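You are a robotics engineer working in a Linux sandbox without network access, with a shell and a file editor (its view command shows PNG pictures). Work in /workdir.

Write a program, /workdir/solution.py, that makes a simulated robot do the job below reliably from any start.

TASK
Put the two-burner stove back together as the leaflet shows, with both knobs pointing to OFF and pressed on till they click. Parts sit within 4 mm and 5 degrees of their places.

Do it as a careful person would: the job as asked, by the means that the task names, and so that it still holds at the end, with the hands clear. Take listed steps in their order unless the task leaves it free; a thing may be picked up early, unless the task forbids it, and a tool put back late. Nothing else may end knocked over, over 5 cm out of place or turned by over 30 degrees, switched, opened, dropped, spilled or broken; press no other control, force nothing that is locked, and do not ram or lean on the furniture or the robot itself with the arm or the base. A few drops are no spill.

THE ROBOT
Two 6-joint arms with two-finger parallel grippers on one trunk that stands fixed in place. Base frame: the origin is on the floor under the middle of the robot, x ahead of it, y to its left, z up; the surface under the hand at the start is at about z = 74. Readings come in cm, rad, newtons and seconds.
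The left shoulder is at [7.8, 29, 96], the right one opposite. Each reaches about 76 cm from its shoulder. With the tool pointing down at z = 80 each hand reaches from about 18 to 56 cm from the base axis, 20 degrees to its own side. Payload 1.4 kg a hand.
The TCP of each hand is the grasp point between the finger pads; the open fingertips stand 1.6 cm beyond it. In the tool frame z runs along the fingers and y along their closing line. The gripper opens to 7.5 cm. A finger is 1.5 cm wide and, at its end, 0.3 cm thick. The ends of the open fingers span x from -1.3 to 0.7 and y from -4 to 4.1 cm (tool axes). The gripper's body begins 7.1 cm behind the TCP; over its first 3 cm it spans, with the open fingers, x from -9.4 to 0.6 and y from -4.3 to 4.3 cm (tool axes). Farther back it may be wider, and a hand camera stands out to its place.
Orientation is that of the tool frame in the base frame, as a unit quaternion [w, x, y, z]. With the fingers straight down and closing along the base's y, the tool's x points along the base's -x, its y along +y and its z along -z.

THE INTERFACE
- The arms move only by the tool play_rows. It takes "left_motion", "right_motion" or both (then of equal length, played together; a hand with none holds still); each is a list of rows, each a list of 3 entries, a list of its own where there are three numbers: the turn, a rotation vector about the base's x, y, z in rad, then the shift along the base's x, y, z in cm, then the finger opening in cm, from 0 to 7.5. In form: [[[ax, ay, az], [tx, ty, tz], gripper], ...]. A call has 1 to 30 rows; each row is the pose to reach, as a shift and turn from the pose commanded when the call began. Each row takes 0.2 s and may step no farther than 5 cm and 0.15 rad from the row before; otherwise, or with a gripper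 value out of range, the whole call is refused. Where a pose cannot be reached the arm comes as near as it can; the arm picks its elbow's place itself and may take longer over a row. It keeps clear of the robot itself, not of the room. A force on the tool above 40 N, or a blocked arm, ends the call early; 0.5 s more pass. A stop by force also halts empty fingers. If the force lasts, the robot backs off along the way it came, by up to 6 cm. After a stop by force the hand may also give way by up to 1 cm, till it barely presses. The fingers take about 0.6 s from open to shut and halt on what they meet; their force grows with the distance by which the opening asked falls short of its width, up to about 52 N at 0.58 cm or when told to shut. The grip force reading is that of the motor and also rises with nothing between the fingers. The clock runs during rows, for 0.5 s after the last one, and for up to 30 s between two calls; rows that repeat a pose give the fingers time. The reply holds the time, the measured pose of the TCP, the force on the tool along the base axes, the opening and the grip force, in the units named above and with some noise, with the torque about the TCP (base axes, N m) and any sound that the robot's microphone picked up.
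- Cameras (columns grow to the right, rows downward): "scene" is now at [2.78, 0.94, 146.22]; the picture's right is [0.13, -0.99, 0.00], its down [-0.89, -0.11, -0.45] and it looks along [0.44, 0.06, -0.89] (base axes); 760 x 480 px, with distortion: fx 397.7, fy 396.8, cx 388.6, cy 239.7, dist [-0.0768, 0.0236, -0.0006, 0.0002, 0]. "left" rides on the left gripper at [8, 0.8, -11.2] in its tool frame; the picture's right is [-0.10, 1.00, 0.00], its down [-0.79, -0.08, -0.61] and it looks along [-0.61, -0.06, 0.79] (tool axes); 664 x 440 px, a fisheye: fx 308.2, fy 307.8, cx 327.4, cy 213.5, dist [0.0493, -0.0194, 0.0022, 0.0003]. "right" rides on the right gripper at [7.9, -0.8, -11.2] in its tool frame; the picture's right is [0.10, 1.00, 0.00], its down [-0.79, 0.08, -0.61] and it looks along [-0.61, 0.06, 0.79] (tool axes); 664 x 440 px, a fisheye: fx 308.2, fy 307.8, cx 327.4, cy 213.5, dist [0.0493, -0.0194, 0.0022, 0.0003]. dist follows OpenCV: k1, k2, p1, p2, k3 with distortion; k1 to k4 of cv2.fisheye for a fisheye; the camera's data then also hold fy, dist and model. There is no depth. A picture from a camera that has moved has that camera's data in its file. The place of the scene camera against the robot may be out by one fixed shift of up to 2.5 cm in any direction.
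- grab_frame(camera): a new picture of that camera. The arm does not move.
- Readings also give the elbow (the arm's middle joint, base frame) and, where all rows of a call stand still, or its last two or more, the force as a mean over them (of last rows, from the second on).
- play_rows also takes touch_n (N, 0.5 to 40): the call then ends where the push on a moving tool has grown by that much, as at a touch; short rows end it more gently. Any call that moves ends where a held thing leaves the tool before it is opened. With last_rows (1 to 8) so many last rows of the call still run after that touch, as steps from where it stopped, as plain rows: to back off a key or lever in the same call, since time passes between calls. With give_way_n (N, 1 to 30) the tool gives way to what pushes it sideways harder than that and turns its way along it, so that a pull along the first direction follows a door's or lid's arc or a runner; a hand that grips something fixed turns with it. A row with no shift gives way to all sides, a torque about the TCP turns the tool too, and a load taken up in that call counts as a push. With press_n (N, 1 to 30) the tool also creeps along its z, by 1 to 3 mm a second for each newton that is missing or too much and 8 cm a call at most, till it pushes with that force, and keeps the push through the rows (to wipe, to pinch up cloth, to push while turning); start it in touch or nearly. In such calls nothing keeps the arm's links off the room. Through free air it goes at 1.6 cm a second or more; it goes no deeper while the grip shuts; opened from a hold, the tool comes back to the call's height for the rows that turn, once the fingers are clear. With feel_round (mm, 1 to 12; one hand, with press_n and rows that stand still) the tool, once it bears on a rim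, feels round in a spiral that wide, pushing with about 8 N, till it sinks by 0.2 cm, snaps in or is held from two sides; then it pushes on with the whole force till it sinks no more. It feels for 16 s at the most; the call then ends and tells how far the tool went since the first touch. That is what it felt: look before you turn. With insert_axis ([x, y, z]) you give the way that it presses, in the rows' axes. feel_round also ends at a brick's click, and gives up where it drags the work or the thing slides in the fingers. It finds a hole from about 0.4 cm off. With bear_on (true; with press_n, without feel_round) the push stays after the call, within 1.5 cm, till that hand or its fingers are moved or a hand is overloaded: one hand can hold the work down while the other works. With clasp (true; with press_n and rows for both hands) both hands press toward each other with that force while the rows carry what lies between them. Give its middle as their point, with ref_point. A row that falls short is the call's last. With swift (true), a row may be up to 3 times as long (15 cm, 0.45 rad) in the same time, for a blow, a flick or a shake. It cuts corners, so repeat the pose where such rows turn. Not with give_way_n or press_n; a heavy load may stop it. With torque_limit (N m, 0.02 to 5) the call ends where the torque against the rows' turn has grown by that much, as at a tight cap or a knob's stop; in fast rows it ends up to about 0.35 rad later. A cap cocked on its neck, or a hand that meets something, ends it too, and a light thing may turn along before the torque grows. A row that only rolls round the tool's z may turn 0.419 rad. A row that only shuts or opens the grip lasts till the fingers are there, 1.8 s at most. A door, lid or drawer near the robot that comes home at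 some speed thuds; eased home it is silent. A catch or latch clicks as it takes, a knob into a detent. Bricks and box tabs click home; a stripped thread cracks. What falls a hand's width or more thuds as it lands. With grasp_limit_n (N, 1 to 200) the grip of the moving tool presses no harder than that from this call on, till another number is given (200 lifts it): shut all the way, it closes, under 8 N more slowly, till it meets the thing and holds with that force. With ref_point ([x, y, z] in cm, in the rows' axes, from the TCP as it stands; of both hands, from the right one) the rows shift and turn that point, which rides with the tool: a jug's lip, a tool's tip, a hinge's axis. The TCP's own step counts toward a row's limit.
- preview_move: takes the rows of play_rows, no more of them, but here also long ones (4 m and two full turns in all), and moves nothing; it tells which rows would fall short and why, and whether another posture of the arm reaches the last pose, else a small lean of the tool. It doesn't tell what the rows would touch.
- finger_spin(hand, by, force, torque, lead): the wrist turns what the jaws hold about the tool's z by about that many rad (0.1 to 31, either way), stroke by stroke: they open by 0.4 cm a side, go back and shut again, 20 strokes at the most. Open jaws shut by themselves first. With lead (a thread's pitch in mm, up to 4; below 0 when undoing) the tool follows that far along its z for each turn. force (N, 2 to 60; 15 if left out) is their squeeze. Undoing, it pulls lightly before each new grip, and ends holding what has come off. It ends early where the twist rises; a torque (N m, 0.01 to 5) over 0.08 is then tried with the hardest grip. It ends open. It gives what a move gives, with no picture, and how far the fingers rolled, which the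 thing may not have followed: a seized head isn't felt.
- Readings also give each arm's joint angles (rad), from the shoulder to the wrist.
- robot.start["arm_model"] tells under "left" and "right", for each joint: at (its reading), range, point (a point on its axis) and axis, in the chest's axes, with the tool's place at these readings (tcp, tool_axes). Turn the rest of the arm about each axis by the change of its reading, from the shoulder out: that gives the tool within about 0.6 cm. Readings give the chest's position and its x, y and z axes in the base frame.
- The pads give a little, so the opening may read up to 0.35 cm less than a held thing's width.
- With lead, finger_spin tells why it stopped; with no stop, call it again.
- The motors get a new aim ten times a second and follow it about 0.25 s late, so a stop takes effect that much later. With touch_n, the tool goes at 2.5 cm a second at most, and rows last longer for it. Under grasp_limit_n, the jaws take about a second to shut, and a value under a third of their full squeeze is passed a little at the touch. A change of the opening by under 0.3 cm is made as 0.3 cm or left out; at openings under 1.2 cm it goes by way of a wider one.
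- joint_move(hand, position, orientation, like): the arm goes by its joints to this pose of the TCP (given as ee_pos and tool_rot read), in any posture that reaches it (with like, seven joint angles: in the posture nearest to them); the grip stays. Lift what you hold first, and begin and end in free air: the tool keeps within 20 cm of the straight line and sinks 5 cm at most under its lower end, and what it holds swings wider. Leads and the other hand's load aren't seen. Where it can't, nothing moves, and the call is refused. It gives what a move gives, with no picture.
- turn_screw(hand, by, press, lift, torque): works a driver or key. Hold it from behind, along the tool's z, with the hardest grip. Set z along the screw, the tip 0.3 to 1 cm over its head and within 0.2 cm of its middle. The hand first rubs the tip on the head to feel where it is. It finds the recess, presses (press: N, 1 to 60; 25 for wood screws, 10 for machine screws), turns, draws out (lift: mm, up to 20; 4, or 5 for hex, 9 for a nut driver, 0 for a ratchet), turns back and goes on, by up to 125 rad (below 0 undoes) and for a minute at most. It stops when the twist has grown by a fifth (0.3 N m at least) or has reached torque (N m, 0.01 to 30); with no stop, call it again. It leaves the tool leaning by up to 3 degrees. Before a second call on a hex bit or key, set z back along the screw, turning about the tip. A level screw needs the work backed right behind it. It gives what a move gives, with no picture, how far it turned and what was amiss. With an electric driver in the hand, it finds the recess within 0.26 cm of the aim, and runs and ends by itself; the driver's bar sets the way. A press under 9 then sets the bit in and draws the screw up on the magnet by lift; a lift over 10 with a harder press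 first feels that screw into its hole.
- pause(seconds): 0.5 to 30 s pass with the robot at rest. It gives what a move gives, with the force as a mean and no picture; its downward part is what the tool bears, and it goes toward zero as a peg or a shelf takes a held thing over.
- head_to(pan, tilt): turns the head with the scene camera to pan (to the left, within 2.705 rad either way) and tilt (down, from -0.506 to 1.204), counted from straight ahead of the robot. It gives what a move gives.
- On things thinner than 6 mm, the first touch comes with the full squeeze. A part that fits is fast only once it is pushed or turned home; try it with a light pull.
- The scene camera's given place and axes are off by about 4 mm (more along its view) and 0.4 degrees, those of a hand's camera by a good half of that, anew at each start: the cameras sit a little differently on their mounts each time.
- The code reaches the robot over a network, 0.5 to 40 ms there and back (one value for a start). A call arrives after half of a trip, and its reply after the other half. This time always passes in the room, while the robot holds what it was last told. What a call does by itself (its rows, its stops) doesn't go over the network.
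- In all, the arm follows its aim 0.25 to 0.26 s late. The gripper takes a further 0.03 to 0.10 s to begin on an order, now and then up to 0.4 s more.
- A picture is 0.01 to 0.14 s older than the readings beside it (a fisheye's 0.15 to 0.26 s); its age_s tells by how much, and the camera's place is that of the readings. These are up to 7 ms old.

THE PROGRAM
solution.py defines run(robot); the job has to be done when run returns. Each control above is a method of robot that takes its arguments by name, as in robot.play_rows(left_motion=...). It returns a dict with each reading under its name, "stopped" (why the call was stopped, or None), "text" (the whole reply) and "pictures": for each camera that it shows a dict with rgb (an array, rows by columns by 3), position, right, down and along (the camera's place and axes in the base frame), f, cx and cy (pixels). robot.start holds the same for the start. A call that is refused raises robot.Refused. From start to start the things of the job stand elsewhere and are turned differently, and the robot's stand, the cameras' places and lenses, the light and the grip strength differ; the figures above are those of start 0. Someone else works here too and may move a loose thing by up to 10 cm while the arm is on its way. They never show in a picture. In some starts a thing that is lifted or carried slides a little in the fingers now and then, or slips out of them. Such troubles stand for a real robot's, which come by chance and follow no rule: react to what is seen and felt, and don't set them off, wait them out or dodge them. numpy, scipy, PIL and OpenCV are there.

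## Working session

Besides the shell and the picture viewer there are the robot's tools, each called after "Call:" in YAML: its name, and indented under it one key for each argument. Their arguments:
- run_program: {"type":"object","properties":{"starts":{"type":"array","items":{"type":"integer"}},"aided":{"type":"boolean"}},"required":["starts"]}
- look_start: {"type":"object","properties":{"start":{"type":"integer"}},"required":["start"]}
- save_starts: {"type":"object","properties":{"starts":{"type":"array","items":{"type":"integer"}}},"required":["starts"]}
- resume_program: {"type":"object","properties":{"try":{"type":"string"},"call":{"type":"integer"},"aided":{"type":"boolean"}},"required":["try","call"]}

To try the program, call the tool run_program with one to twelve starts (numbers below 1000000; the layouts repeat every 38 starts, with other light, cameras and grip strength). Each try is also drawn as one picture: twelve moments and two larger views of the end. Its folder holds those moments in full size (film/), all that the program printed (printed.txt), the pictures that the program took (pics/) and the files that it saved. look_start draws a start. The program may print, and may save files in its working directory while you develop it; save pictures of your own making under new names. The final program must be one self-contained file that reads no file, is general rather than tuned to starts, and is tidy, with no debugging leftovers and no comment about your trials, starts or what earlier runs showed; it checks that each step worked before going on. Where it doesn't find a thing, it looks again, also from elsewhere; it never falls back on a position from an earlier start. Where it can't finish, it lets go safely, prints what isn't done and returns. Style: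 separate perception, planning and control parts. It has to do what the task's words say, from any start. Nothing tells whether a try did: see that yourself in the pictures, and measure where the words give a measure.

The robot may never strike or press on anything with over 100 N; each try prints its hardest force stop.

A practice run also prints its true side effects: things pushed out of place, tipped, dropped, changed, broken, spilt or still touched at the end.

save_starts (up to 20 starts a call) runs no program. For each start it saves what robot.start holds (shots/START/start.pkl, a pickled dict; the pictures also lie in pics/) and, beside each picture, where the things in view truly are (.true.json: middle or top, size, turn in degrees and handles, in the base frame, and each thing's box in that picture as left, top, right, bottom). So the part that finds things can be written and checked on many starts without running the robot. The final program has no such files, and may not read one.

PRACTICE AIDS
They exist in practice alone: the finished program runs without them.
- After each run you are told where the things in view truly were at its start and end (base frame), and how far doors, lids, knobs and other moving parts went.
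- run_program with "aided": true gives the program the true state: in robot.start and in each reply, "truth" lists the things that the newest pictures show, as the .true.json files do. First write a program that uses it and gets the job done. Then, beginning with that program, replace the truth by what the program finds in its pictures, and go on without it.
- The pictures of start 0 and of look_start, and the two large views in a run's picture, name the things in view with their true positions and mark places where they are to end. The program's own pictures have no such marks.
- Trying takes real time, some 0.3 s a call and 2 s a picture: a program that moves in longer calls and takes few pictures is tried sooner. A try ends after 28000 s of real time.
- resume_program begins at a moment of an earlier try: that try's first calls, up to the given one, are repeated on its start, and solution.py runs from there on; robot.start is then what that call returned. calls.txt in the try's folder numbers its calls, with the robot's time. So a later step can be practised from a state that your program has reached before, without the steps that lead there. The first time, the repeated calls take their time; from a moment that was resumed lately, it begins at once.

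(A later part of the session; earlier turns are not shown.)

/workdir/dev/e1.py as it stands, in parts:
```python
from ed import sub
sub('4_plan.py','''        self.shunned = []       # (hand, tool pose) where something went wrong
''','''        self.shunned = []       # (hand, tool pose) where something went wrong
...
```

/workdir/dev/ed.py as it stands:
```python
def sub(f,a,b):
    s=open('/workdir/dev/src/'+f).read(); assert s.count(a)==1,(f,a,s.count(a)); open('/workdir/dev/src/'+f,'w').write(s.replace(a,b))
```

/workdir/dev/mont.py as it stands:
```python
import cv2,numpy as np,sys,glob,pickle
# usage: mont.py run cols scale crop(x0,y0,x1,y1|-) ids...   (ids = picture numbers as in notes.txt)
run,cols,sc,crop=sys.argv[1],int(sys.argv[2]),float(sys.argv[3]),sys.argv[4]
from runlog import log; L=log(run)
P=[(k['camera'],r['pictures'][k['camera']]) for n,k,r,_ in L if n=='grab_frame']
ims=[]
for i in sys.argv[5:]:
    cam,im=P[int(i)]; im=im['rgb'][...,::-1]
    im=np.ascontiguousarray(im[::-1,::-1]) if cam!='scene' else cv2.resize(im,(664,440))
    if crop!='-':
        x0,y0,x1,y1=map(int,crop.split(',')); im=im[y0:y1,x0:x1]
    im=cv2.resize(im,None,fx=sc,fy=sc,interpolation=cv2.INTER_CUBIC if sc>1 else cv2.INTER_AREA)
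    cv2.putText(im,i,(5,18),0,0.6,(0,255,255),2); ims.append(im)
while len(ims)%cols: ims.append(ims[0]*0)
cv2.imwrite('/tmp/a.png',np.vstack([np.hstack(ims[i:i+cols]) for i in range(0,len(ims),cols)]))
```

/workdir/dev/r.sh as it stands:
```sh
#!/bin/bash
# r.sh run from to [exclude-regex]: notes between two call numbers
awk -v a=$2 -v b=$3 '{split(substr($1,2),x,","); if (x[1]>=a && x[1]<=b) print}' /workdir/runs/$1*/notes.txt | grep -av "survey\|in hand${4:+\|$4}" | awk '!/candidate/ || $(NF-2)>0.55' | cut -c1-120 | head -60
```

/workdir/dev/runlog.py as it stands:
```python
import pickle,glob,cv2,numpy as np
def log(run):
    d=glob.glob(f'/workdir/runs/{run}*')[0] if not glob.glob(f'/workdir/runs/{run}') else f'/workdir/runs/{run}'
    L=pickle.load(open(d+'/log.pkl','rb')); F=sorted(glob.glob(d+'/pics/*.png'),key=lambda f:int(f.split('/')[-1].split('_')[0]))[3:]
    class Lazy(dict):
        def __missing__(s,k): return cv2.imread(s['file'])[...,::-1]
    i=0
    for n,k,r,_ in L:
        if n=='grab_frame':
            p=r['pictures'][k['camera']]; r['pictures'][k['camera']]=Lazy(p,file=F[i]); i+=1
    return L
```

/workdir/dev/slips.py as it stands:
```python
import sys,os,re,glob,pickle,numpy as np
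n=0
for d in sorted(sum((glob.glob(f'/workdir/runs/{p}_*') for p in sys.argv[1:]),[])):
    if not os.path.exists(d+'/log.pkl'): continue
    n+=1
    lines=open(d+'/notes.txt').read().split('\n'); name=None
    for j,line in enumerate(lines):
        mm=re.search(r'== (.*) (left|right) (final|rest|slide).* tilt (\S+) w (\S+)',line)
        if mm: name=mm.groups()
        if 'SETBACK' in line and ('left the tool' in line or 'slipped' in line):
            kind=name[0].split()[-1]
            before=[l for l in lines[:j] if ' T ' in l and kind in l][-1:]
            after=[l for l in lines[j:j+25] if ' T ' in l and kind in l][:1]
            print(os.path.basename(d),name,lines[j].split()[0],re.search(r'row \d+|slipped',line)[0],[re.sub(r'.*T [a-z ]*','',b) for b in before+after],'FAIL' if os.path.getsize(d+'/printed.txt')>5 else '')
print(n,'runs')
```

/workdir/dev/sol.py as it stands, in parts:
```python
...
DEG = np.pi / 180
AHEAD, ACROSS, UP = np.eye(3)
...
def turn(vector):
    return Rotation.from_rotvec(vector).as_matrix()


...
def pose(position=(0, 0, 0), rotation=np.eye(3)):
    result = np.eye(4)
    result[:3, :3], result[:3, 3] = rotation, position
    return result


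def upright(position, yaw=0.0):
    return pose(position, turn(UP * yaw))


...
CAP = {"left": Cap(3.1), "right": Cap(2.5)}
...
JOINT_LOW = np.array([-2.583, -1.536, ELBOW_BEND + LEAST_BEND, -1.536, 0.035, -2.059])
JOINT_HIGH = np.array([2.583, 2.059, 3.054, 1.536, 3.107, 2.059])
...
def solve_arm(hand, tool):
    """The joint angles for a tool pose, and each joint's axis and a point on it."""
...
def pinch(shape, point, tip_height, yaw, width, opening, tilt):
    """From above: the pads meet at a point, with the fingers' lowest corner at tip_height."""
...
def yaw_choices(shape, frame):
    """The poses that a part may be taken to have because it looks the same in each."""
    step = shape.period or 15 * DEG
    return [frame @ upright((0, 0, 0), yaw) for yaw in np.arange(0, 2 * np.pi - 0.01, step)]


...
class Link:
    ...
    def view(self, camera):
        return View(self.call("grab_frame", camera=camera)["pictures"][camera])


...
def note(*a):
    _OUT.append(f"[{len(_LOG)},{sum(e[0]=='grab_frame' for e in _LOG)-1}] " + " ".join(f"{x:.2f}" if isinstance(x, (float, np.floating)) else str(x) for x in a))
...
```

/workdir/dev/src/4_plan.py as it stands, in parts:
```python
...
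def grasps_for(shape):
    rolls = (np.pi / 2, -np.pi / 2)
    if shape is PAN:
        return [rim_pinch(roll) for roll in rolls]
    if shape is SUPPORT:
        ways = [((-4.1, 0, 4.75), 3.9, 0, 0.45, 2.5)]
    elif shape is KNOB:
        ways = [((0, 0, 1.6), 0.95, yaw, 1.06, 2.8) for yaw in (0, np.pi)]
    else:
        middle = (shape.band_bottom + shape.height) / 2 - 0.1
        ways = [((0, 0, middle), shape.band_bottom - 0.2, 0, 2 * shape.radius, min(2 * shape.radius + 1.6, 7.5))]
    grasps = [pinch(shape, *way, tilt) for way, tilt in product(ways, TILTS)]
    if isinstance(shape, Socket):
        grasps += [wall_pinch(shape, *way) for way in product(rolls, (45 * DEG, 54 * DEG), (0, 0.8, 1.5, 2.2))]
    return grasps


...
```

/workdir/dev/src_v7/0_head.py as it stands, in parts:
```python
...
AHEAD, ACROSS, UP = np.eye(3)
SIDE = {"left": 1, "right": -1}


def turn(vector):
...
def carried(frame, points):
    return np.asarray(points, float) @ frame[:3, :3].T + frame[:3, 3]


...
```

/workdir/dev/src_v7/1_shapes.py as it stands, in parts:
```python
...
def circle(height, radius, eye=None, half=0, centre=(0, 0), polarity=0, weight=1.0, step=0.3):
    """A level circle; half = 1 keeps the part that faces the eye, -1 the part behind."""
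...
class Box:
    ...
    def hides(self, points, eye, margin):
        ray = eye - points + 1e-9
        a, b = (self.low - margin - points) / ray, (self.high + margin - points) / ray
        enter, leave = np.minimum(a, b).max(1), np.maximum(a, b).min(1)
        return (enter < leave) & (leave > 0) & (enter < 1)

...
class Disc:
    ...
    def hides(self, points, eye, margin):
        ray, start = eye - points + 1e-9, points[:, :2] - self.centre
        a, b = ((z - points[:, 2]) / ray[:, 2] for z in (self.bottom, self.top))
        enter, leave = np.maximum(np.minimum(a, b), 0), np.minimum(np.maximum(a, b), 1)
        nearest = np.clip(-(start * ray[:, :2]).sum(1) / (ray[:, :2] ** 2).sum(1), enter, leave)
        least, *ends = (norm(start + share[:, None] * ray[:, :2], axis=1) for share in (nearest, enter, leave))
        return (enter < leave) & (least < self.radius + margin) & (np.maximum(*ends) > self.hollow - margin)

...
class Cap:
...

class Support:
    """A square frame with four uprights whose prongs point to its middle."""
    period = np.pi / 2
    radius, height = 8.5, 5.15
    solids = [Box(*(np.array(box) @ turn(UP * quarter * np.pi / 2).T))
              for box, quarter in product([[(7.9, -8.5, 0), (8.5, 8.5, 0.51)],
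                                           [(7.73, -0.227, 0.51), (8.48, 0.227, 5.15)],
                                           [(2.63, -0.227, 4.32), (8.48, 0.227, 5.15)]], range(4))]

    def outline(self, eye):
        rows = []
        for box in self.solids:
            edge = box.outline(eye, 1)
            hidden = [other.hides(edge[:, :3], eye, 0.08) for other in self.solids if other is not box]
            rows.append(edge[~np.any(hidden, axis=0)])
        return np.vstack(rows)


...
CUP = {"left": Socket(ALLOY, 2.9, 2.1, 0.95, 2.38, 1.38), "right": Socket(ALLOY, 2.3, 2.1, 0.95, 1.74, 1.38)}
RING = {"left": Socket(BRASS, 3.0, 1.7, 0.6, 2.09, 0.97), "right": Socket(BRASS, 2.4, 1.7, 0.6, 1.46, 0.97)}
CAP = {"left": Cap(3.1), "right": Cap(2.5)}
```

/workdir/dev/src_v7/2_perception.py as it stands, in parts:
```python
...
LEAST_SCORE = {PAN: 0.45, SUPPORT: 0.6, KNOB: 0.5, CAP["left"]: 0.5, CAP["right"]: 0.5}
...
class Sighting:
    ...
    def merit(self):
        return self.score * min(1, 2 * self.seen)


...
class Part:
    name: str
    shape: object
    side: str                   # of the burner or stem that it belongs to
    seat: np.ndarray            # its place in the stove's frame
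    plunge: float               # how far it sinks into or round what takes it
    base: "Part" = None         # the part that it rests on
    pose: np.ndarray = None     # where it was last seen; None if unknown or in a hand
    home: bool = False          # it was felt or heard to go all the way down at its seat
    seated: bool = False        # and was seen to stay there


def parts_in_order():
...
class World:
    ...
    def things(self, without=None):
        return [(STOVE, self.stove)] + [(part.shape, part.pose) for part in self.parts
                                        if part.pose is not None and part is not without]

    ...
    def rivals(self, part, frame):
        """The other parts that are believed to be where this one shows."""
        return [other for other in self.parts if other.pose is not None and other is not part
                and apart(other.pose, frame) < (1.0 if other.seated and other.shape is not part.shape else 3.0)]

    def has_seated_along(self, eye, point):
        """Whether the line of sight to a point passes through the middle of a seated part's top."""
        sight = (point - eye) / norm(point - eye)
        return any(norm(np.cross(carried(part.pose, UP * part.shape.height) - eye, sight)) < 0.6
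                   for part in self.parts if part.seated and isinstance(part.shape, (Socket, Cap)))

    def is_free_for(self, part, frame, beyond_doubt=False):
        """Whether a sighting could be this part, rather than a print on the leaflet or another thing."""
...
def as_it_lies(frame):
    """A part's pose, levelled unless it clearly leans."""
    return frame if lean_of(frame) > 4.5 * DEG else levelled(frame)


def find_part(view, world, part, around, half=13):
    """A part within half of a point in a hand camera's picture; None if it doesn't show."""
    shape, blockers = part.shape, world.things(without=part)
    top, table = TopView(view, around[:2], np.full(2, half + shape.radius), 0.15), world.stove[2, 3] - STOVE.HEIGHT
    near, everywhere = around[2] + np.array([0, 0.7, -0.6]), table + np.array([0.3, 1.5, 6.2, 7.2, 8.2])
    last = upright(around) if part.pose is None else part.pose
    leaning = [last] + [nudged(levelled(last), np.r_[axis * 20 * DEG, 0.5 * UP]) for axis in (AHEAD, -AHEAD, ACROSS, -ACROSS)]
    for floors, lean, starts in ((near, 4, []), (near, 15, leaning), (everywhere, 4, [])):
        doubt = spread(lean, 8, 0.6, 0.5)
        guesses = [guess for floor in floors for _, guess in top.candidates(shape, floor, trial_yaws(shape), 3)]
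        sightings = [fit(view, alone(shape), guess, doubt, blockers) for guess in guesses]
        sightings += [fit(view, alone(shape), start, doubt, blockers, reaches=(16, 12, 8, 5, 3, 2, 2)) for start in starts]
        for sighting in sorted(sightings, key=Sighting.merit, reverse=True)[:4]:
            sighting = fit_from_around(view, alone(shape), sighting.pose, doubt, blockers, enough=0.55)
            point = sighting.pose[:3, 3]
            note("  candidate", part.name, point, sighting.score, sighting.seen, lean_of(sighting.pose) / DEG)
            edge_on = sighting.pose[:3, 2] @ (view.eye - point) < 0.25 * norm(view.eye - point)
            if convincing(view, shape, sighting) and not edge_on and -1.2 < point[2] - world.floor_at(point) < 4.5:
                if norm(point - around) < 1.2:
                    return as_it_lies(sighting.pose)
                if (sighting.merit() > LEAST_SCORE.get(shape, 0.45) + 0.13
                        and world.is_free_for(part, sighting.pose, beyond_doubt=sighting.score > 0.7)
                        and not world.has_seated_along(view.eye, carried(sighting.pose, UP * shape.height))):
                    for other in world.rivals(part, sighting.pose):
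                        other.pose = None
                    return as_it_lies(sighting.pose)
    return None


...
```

```bash
cd /workdir/dev; python slips.py 016 017 018 019 020 021 022 023 024 025 026 2>&1 | cut -c1-220 | tail -50; python mont.py 026_start115 2 1.0 - 63 64 65 69
```

```text
016_start11 ('large burner cup', 'right', 'rest', '48.00', '5.80') [105,26] row 5 ['[68.7, -22.0, 77.3] 5', '[69.6, -22.4, 75.1] 4'] 
019_start16 ('large burner cup', 'right', 'rest', '45.00', '1.18') [112,26] row 19 ['[76.5, -30.9, 76.8] 4', '[38.9, 33.5, 75.4] 0'] FAIL
019_start22 ('large burner cup', 'left', 'final', '8.00', '5.80') [138,30] row 1 ['[37.1, 14.3, 81.2] 0', '[36.9, 14.3, 84.0] 0'] 
019_start22 ('right pan support', 'right', 'final', '8.00', '0.45') [373,85] row 3 ['[49.1, 14.2, 82.8] 0', '[54.8, -45.2, 77.0] 0'] 
019_start25 ('small burner cap', 'right', 'final', '0.00', '5.00') [341,78] row 7 ['[30.6, 4.8, 83.4] 0', '[32.6, 2.7, 80.8] 0'] 
020_start13 ('left drip pan', 'left', 'final', '56.00', '0.40') [48,12] row 3 ['[46.1, 14.0, 87.8] 2', '[48.8, 15.3, 81.7] 9'] 
020_start17 ('left drip pan', 'left', 'final', '56.00', '0.40') [45,11] row 13 ['[36.9, 50.1, 77.9] 3', '[42.5, 39.6, 75.3] 3'] 
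020_start17 ('left drip pan', 'left', 'final', '56.00', '0.40') [66,15] row 5 ['[42.6, 39.4, 78.0] 2', '[44.7, 37.6, 75.5] 3'] 
020_start7 ('small burner cap', 'left', 'final', '15.00', '5.00') [320,75] row 15 ['[42.3, 46.9, 77.7] 0', '[47.7, 37.1, 76.5] 90'] FAIL
022_start40 ('large flame ring', 'left', 'final', '15.00', '6.00') [179,42] row 10 ['[55.9, 35.4, 77.6] 1', '[55.5, 30.4, 75.7] 14'] 
022_start40 ('left pan support', 'left', 'final', '21.00', '0.45') [330,76] slipped ['[61.1, 49.7, 77.0] 0', '[60.5, 49.5, 78.9] 2'] 
022_start41 ('small burner cap', 'left', 'rest', '0.00', '5.00') [281,65] row 8 ['[35.8, 22.1, 77.8] 0', '[33.7, 18.0, 74.9] 15'] FAIL
022_start45 ('left drip pan', 'left', 'final', '56.00', '0.40') [45,11] row 5 ['[36.8, 64.3, 76.7] 12', '[36.7, 63.6, 75.0] 0'] FAIL
022_start9 ('large burner cap', 'right', 'final', '27.00', '6.20') [223,52] row 3 ['[32.7, -30.7, 77.8] 0'] 
023_start45 ('large burner cap', 'right', 'rest', '0.00', '6.20') [272,62] slipped ['[43.2, -19.5, 75.0] 0', '[43.2, -19.6, 77.6] 0'] 
023_start46 ('small burner cap', 'left', 'final', '27.00', '5.00') [319,75] row 3 ['[52.0, 23.6, 83.6] 1', '[48.9, 46.8, 75.0] 0'] 
024_start45 ('small burner cup', 'left', 'final', '27.00', '4.60') [271,61] row 13 ['[61.4, 43.8, 78.1] 1', '[56.1, 36.2, 75.0] 180'] FAIL
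024_start91 ('right pan support', 'right', 'final', '32.00', '0.45') [411,92] row 4 ['[61.4, -55.5, 78.9] 2', '[60.5, -55.8, 77.0] 0'] 
024_start94 ('large flame ring', 'left', 'final', '8.00', '6.00') [174,41] row 9 ['[49.0, 31.3, 77.7] 0', '[48.8, 24.5, 75.6] 24'] 
024_start98 ('large burner cap', 'right', 'final', '36.00', '6.20') [256,62] row 5 ['[40.8, -30.1, 77.2] 3', '[38.3, -29.1, 75.0] 0'] 
024_start98 ('right pan support', 'right', 'final', '8.00', '0.45') [373,90] row 6 ['[55.3, -45.1, 79.1] 1', '[53.8, -45.4, 77.0] 0'] 
026_start115 ('large burner cap', 'right', 'final', '27.00', '6.20') [256,61] row 10 ['[32.1, -34.9, 77.8] 1', '[32.6, -36.1, 75.0] 180'] 
026_start119 ('small burner cup', 'left', 'final', '36.00', '4.60') [169,39] row 5 ['[64.0, 43.9, 78.0] 1', '[63.6, 43.9, 75.4] 0'] 
026_start122 ('small burner cup', 'left', 'rest', '40.00', '4.60') [166,37] row 5 ['[68.9, 42.6, 78.0] 1', '[68.8, 42.1, 75.4] 0'] 
026_start139 ('small flame ring', 'right', 'final', '15.00', '4.80') [253,59] row 6 ['[53.9, -42.3, 77.6] 1', '[51.9, -38.4, 75.2] 0'] 
80 runs
```

View /tmp/a.png

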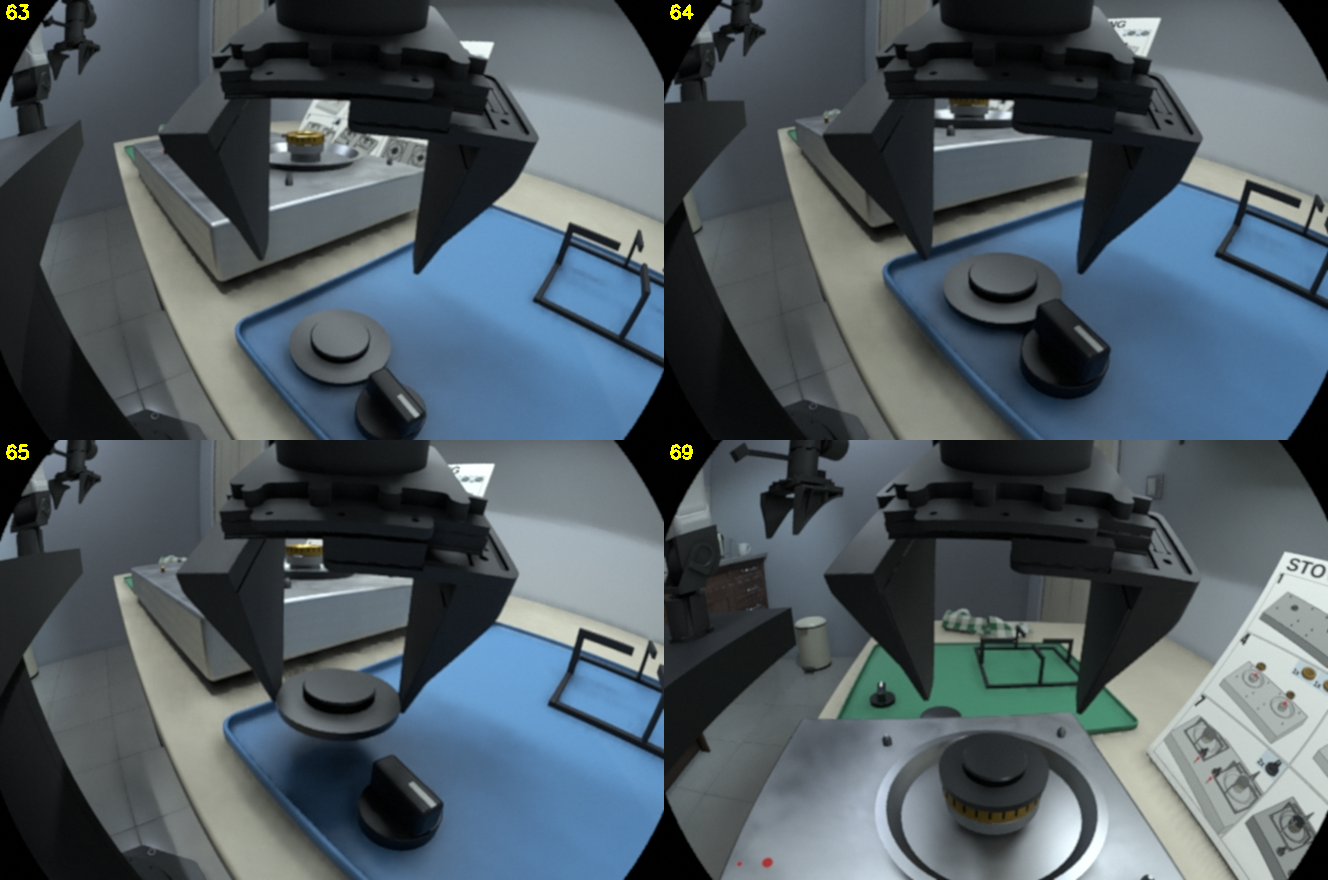

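```bash
cd /workdir/dev; ./r.sh 024_start45 268 330 | cut -c1-170 | head -60; ./r.sh 020_start7 318 350 | cut -c1-170 | head -40; ./r.sh 022_start9 220 270 | cut -c1-170 | head -30
```

```text
[270,61]       T small burner cup [61.4, 43.8, 78.1] 1
[270,61]   follow Socket [ 1.06  0.95 -0.07  0.05  0.03  0.35] 0.63 0.75
[271,61]    !! play_rows stopped in row 13 (left hand): the held thing left the tool []
[271,61] SETBACK stopped in row 13 (left hand): the held thing left the tool; the commanded pose  0.00
[278,62]       T small burner cup [56.1, 36.2, 75.0] 180
[278,62] scene 0.00 0.67 [-0.34 -0.04  0.13 -0.05 -0.01  0.07]
[281,63]   candidate small burner cup [50.58 44.42 74.44] 0.56 0.08 0.90
[281,63]   candidate small burner cup [50.54 43.68 75.05] 0.61 0.38 17.88
[281,63]   candidate small burner cup [50.79 44.03 75.26] 0.87 0.18 1.67
[284,64]   candidate small burner cup [41.48 46.4  75.08] 0.61 0.69 4.12
[287,65]   candidate small burner cup [42.23 26.91 83.83] 0.56 1.00 1.21
[287,65]   candidate small burner cup [42.28 25.03 81.95] 0.57 0.66 2.57
[290,66] scene 0.00 0.67 [-0.35 -0.04  0.13 -0.05 -0.02  0.08]
[292,67] scene 0.50 0.66 [-0.26 -0.07  0.08  0.11 -0.06  0.31]
[294,68] scene -0.50 0.70 [-0.45 -0.01  0.08 -0.23  0.12 -0.08]
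[297,69]   candidate small burner cup [ 50.51 -18.95  75.07] 0.81 0.12 1.76
[297,69]   candidate small burner cup [ 50.35 -19.07  75.68] 0.56 0.84 11.15
[297,69]   candidate small burner cup [ 50.51 -18.93  75.12] 0.69 0.66 1.03
[297,69]   candidate small burner cup [ 50.62 -18.85  75.43] 0.61 0.66 17.56
[297,69]   candidate small burner cup [ 50.58 -18.92  75.48] 0.58 0.68 15.98
[297,69]   candidate small burner cup [ 50.07 -19.29  76.13] 0.56 0.99 3.69
[297,69]   candidate small burner cup [ 50.51 -18.94  75.05] 0.80 0.11 1.74
[304,71]   candidate small burner cup [41.5  23.74 82.11] 0.64 0.66 4.09
[304,71]   candidate small burner cup [41.52 23.75 82.09] 0.66 0.64 4.49
[304,71]   candidate small burner cup [41.41 23.74 82.18] 0.59 0.73 3.95
[307,72]   candidate small burner cup [50.89 44.93 75.56] 0.57 0.70 8.12
[314,74]   candidate small burner cup [ 50.43 -19.39  75.47] 0.69 0.66 2.03
[314,74]   candidate small burner cup [ 50.41 -19.5   75.57] 0.68 0.66 2.41
[314,74]   candidate small burner cup [ 50.43 -19.64  75.72] 0.59 0.78 6.43
[314,74]   candidate small burner cup [ 50.43 -19.57  75.66] 0.59 0.82 6.84
[314,74]   candidate small burner cup [ 50.43 -19.58  75.66] 0.59 0.81 6.66
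[314,74]   candidate small burner cup [ 50.44 -19.36  75.45] 0.69 0.66 1.95
[314,74]   candidate small burner cup [ 50.4  -19.53  75.6 ] 0.68 0.66 2.54
[317,75]   candidate small burner cup [ 49.61 -19.68  75.53] 0.61 0.72 2.35
[317,75]   candidate small burner cup [ 49.6  -19.68  75.53] 0.60 0.71 3.43
[317,75]   candidate small burner cup [ 48.89 -19.84  76.23] 0.56 1.00 8.51
[317,75]   candidate small burner cup [ 50.13 -19.31  75.22] 0.64 0.73 0.97
[321,76]   candidate small burner cup [41.55 23.43 81.94] 0.73 0.65 2.78
[321,76]   candidate small burner cup [41.56 23.44 81.93] 0.73 0.64 2.87
[321,76]   candidate small burner cup [41.34 23.32 82.1 ] 0.71 0.65 2.38
[321,76] no route for small burner cup [41.34 23.32 82.1 ]
[324,77]   candidate small burner cup [41.55 23.86 82.02] 0.68 0.64 4.53
[324,77] no route for small burner cup [41.55 23.86 82.02]
[327,78]   candidate small burner cup [44.63 40.62 81.27] 0.63 1.00 1.03
[327,78]   candidate small burner cup [41.44 24.04 82.13] 0.63 0.67 4.04
[327,78] no route for small burner cup [41.44 24.04 82.13]
[330,79]   candidate small burner cup [41.58 24.05 82.05] 0.68 0.65 4.34
[330,79] no route for small burner cup [41.58 24.05 82.05]
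[319,75]       T small burner cap [42.3, 46.9, 77.7] 0
[319,75]   follow Cap [-0.39  0.91 -0.    0.04  0.02 -0.05] 0.79 0.68
[320,75]    !! play_rows stopped in row 15 (left hand): the held thing left the tool []
[320,75] SETBACK stopped in row 15 (left hand): the held thing left the tool; the commanded pose  0.00
[326,76]       T small burner cap [47.7, 37.1, 76.5] 90
[326,76] scene 0.00 0.79 [-0.14 -0.11  0.05 -0.03  0.01 -0.04]
[332,78] scene 0.00 0.79 [-0.14 -0.11  0.05 -0.03  0.01 -0.04]
[334,79] scene 0.50 0.79 [-0.11 -0.17  0.   -0.24  0.13  0.06]
[336,80] scene -0.50 0.79 [-0.25 -0.09  0.01  0.07 -0.19 -0.15]
[346,83]   candidate small burner cap [55.17 -7.78 81.85] 0.56 0.82 4.12
[346,83]   candidate small burner cap [54.58 -7.3  82.23] 0.57 0.82 4.77
[346,83] == small burner cap right final cost 1.03 tilt 21.00 w 5.00 0.00 yaws 30.07 31.17
[221,52]   at it [ 0.14  0.06  0.09 -0.02 -0.02  0.01]
[222,52]   grip width 6.08 6.20
[223,52]    !! play_rows stopped in row 3 (right hand): the held thing left the tool []
[223,52] SETBACK stopped in row 3 (right hand): the held thing left the tool; the commanded pose  0.00
[229,53] scene 0.00 0.78 [-0.17 -0.05  0.02 -0.14 -0.02  0.15]
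[229,53] == large burner cap right final cost 2.01 tilt 27.00 w 6.20 0.00 yaws -45.00 74.74
[232,54]   candidate large burner cap [ 32.13 -32.06  75.37] 0.80 1.00 0.55
[232,54]   seen [ 0.    0.   -0.   -0.04 -0.1  -0.01]
[235,55]   follow Cap [ 0.05  0.43  0.05  0.04 -0.02 -0.09] 0.68 1.00
[235,55]   seen [ 0.    0.    0.    0.01 -0.12 -0.1 ]
[237,55]   at it [ 0.06 -0.04 -0.23 -0.01 -0.01  0.  ]
[238,55]   grip width 6.01 6.20
[241,56]       T large burner cap [32.7, -30.7, 77.8] 0
[241,56]   follow Cap [-0.01  0.36 -0.25 -0.04 -0.15 -0.03] 0.88 0.72
[245,57]       T large burner cap [41.8, 12.6, 90.7] 0
[245,57]   follow Cap [-0.32  0.09  0.18 -0.02  0.19  0.04] 0.85 0.71
[245,57]   stove [ 0.07 -0.04 -0.    0.01 -0.06  0.04] 0.70 0.36
[249,58]       T large burner cap [42.1, 13.0, 84.7] 1
[249,58]   follow Cap [ 0.32 -0.03  0.02  0.01  0.06 -0.03] 0.83 0.72
[249,58]   stove [-0.08 -0.09  0.07 -0.05  0.07  0.  ] 0.67 0.24
[249,58]   servo [ 0.04  0.2  -0.25 -0.03 -0.16 -0.  ]
[255,59]   follow Cap [-0.09  0.08  0.12 -0.04  0.   -0.02] 0.84 0.71
[255,59]   stove [-0.02 -0.05  0.02  0.03 -0.02  0.  ] 0.68 0.25
[255,59]   servo [-0.27  0.22 -0.04 -0.06 -0.01 -0.12]
[258,60]       T large burner cap [42.2, 12.9, 83.6] 1
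[258,60]   follow Cap [ 0.26 -0.09 -0.09  0.04  0.01  0.  ] 0.77 0.71
[258,60]   stove [-0.01 -0.02  0.   -0.01 -0.    0.01] 0.70 0.21
[258,60]   down [ 0.38 -0.13 -0.09  0.07  0.07 -0.  ] [0.7, 0.7, 1.7]
[263,61]   stove [ 0.03  0.   -0.01  0.02  0.01  0.02] 0.71 0.22
[263,61]   follow Cap [-0.43 -0.28 -0.   -0.04 -0.    0.01] 0.59 0.88
```

```bash
cd /workdir/dev; cat mont.py; python mont.py 024_start45 2 1.0 - 62 63 64 72; cp /tmp/a.png /tmp/b.png; python mont.py 020_start7 2 1.0 - 76 77 81 82
```

```text
import cv2,numpy as np,sys,glob,pickle
# usage: mont.py run cols scale crop(x0,y0,x1,y1|-) ids...   (ids = picture numbers as in notes.txt)
run,cols,sc,crop=sys.argv[1],int(sys.argv[2]),float(sys.argv[3]),sys.argv[4]
from runlog import log; L=log(run)
P=[(k['camera'],r['pictures'][k['camera']]) for n,k,r,_ in L if n=='grab_frame']
ims=[]
for i in sys.argv[5:]:
    cam,im=P[int(i)]; im=im['rgb'][...,::-1]
    im=np.ascontiguousarray(im[::-1,::-1]) if cam!='scene' else cv2.resize(im,(664,440))
    if crop!='-':
        x0,y0,x1,y1=map(int,crop.split(',')); im=im[y0:y1,x0:x1]
    im=cv2.resize(im,None,fx=sc,fy=sc,interpolation=cv2.INTER_CUBIC if sc>1 else cv2.INTER_AREA)
    cv2.putText(im,i,(5,18),0,0.6,(0,255,255),2); ims.append(im)
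while len(ims)%cols: ims.append(ims[0]*0)
cv2.imwrite('/tmp/a.png',np.vstack([np.hstack(ims[i:i+cols]) for i in range(0,len(ims),cols)]))
```

View /tmp/b.png

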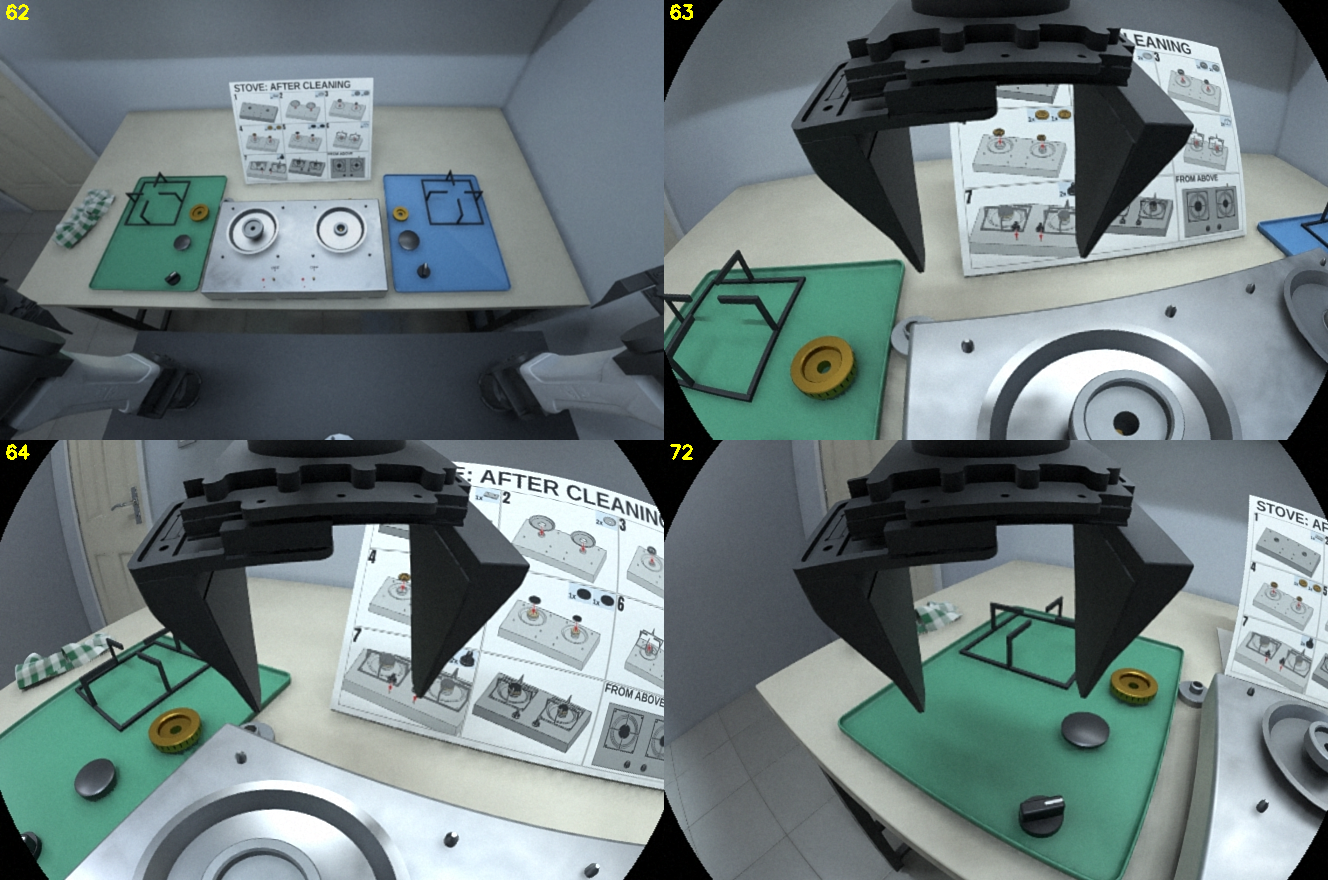

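View /tmp/a.png

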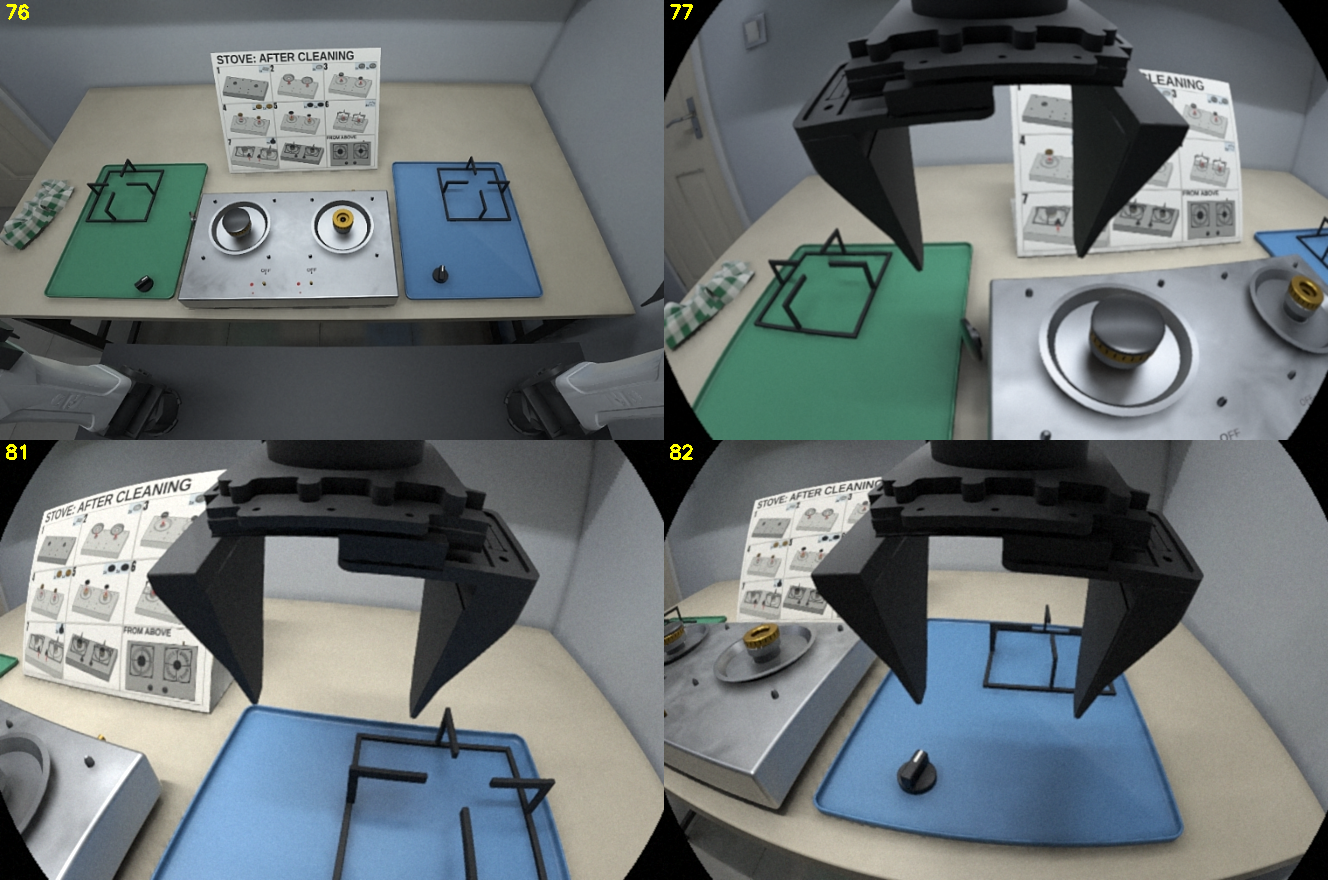

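```bash
cd /workdir/dev; cp -r src src_v8; (python upto.py 026_start115 263 > /tmp/upto.txt 2>&1 &); cat > t2.py <<'EOF'
import sol as m, numpy as np
from itertools import product
from sol import *
def cost(hand,tool):
    a=solve_arm(hand,tool)[0]; room=np.minimum(a-JOINT_LOW,JOINT_HIGH-a)
    if room.min()<0.14: return 30
    return 0.25*a[5]**2+((np.maximum(0.5-room,0)/0.3)**2).sum()
sh=CAP['left']; FL=pose(UP*1.2,turn(AHEAD*np.pi))
gs=[pinch(sh,(0,0,0.4),0.15,0,6.2,7.5,t*DEG) for t in (0,15,27,40,48)]
tk=pinch(sh,(0,0,0.7),-0.1,0,6.2,7.5,0)
res=[]
for x,y,z,h,p in product((34,38,42),(-4,0,4,8),(95,99),(-30,-15,0,15,30),(-20,0,20)):
    F=pose((x,y,z),turn(UP*h*DEG)@turn(AHEAD*(p-90)*DEG))   # z axis toward +y (left giver)
    cs=[]
    for g in gs:
        c,ch=min(((cost('left',ch@g.tool),ch) for ch in yaw_choices(sh,F)),key=lambda o:o[0])
        c2=min(max(cost('right',ch@upright((0,0,0),s*np.pi/2)@FL@pose(UP*b)@tk.tool) for b in (0,6)) for s in (1,-1))
        cs.append((c,c2))
    res.append((np.sum(cs),x,y,z,h,p,np.round(cs,1).tolist()))
res.sort()
for r in res[:14]: print(r)
print([r for r in res if r[2]==0 and r[4]==0 and r[5]==0])
EOF
python t2.py; cat /tmp/upto.txt
```

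```text
(np.float64(8.42757246124591), 38, 4, 99, 0, 0, [[1.0, 1.1], [1.0, 0.5], [0.8, 0.5], [1.1, 0.5], [1.3, 0.5]])
(np.float64(8.542639492199926), 42, 4, 99, 0, 0, [[1.2, 1.2], [1.0, 0.6], [0.8, 0.7], [0.8, 0.7], [0.9, 0.7]])
(np.float64(9.287515915742357), 34, -4, 99, -15, 0, [[1.2, 1.7], [1.0, 0.7], [0.8, 0.7], [0.8, 0.7], [0.9, 0.7]])
(np.float64(9.65880410308884), 34, 4, 99, 0, 0, [[0.8, 1.1], [1.1, 0.4], [1.2, 0.4], [1.7, 0.5], [1.9, 0.5]])
(np.float64(10.168422428466064), 42, 4, 95, 0, 0, [[1.4, 1.7], [1.1, 0.8], [0.9, 0.8], [0.9, 0.8], [1.0, 0.8]])
(np.float64(11.236255191861463), 38, 0, 99, 0, 0, [[0.4, 1.8], [1.1, 1.2], [0.9, 1.2], [1.0, 1.2], [1.2, 1.2]])
(np.float64(11.971085293231894), 34, 0, 99, 0, 0, [[0.2, 1.9], [1.2, 1.0], [1.2, 1.0], [1.5, 1.0], [1.7, 1.0]])
(np.float64(12.788151320532192), 38, 4, 95, 0, 0, [[1.5, 2.0], [1.4, 0.8], [1.3, 0.9], [1.4, 0.9], [1.6, 0.9]])
(np.float64(13.126669808792416), 42, 0, 99, 0, 0, [[0.5, 3.6], [0.8, 1.3], [0.9, 1.4], [0.9, 1.4], [0.9, 1.4]])
(np.float64(15.834923915986842), 38, 0, 95, 0, 0, [[0.8, 2.8], [1.6, 1.6], [1.4, 1.6], [1.4, 1.6], [1.5, 1.6]])
(np.float64(16.59981077579838), 34, 4, 95, 0, 0, [[1.6, 2.5], [1.8, 1.1], [1.7, 1.1], [2.1, 1.1], [2.4, 1.1]])
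(np.float64(33.52282156984694), 42, 0, 99, -15, 0, [[30.0, 0.0], [1.4, 0.0], [0.7, 0.0], [0.7, 0.0], [0.7, 0.0]])
(np.float64(33.686714316302606), 38, 0, 99, -15, 0, [[30.0, 0.1], [1.3, 0.1], [0.7, 0.1], [0.7, 0.1], [0.7, 0.1]])
(np.float64(34.527687585969005), 42, -4, 99, -15, 0, [[30.0, 0.3], [0.9, 0.3], [0.7, 0.3], [0.7, 0.3], [0.7, 0.3]])
[(np.float64(11.236255191861463), 38, 0, 99, 0, 0, [[0.4, 1.8], [1.1, 1.2], [0.9, 1.2], [1.0, 1.2], [1.2, 1.2]]), (np.float64(11.971085293231894), 34, 0, 99, 0, 0, [[0.2, 1.9], [1.2, 1.0], [1.2, 1.0], [1.5, 1.0], [1.7, 1.0]]), (np.float64(13.126669808792416), 42, 0, 99, 0, 0, [[0.5, 3.6], [0.8, 1.3], [0.9, 1.4], [0.9, 1.4], [0.9, 1.4]]), (np.float64(15.834923915986842), 38, 0, 95, 0, 0, [[0.8, 2.8], [1.6, 1.6], [1.4, 1.6], [1.4, 1.6], [1.5, 1.6]]), (np.float64(40.884630040127185), 42, 0, 95, 0, 0, [[0.7, 30.0], [1.1, 1.5], [1.0, 1.5], [1.0, 1.5], [1.0, 1.5]]), (np.float64(46.933987245077276), 34, 0, 95, 0, 0, [[0.9, 30.0], [2.2, 1.8], [2.0, 1.9], [2.2, 1.9], [2.4, 1.8]])]
```

```bash
cd /workdir/dev; cat > e2.py <<'EOF'
from ed import sub
sub('1_shapes.py','''class Support:
    """A square frame''','''class Overturned:
    """A cup, ring or cap that lies on its top, so that its spigot points up."""
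    period, band_bottom = 0, 0.1

    def __init__(self, shape, spigot_radius):
        self.colour, self.radius, self.height = shape.colour, shape.radius, shape.height
        self.band_top = shape.height - shape.band_bottom
        self.spigot = Disc(spigot_radius, self.band_top, self.height)
        self.solids = [Disc(self.radius, 0, self.band_top), self.spigot]

    def outline(self, eye):
        band = np.vstack([circle(self.band_top, self.radius, eye, -1, step=0.2),
                          circle(self.band_top, self.radius, eye, 1, weight=0.5),
                          circle(self.band_bottom, self.radius, eye, 1, weight=0.3)])
        return np.vstack([band[~self.spigot.hides(band[:, :3], eye, 0.08)],
                          circle(self.height, self.spigot.radius, step=self.spigot.radius / 10),
                          circle(self.band_top, self.spigot.radius, eye, 1, step=self.spigot.radius / 10)])


class Support:
    """A square frame''')
sub('1_shapes.py','''CAP = {"left": Cap(3.1), "right": Cap(2.5)}
''','''CAP = {"left": Cap(3.1), "right": Cap(2.5)}
OTHER_WAY_UP = {kind[side]: Overturned(kind[side], radius)
                for kind, radii in ((CUP, (1.24, 0.95)), (RING, (2.15, 1.5)), (CAP, (1.8, 1.2)))
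                for side, radius in zip(SIDE, radii)}
OTHER_WAY_UP |= {overturned: shape for shape, overturned in OTHER_WAY_UP.items()}
''')
sub('0_head.py','''SIDE = {"left": 1, "right": -1}
''','''SIDE = {"left": 1, "right": -1}
OTHER = {"left": "right", "right": "left"}
''')
sub('2_perception.py','''    seated: bool = False        # and was seen to stay there
''','''    seated: bool = False        # and was seen to stay there
    upset: bool = False         # something went wrong with it, so it may lie either way up
''')
sub('2_perception.py','''def find_part(view, world, part, around, half=13):
    """A part within half of a point in a hand camera's picture; None if it doesn't show."""
    shape, blockers = part.shape, world.things(without=part)
''','''def find_part(view, world, part, around, half=13):
    """A part's pose within half of a point in a hand camera's picture, or None. Notes which way up it lies."""
    shapes = [part.shape] + ([OTHER_WAY_UP[part.shape]] if part.upset and part.shape in OTHER_WAY_UP else [])
    found = {shape: sighting for shape in shapes if (sighting := search(view, world, part, shape, around, half))}
    if not found:
        return None
    note("  ways", [(type(shape).__name__, round(s.score, 2), round(s.seen, 2)) for shape, s in found.items()])
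    part.shape = max(found, key=lambda shape: found[shape].score)
    seen = found[part.shape].pose
    if norm(seen[:3, 3] - around) >= 1.2:
        for other in world.rivals(part, seen):
            other.pose = None
    return as_it_lies(seen)


def search(view, world, part, shape, around, half):
    """The best sighting of a shape that could be this part, or None."""
    blockers = world.things(without=part)
''')
sub('2_perception.py','''                if norm(point - around) < 1.2:
                    return as_it_lies(sighting.pose)
                if (sighting.merit() > LEAST_SCORE.get(shape, 0.45) + 0.13
                        and world.is_free_for(part, sighting.pose, beyond_doubt=sighting.score > 0.7)
                        and not world.has_seated_along(view.eye, carried(sighting.pose, UP * shape.height))):
                    for other in world.rivals(part, sighting.pose):
                        other.pose = None
                    return as_it_lies(sighting.pose)
''','''                if norm(point - around) < 1.2 or (
                        sighting.merit() > LEAST_SCORE.get(shape, 0.45) + 0.13
                        and world.is_free_for(part, sighting.pose, beyond_doubt=sighting.score > 0.7)
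                        and not world.has_seated_along(view.eye, carried(sighting.pose, UP * shape.height))):
                    return sighting
''')
sub('4_plan.py','''    else:
        middle = (shape.band_bottom + shape.height) / 2 - 0.1
        ways = [((0, 0, middle), shape.band_bottom - 0.2, 0, 2 * shape.radius, min(2 * shape.radius + 1.6, 7.5))]
''','''    else:
        band = shape.solids[0]
        middle = (band.bottom + band.top) / 2 - 0.1
        ways = [((0, 0, middle), max(band.bottom - 0.2, 0.1), 0, 2 * shape.radius, min(2 * shape.radius + 1.6, 7.5))]
''')
EOF
grep -n "middle = " src/4_plan.py; cat /tmp/upto.txt
```

```text
94:        middle = (shape.band_bottom + shape.height) / 2 - 0.1
130:    least, middle = np.inf, points.mean(0)
```

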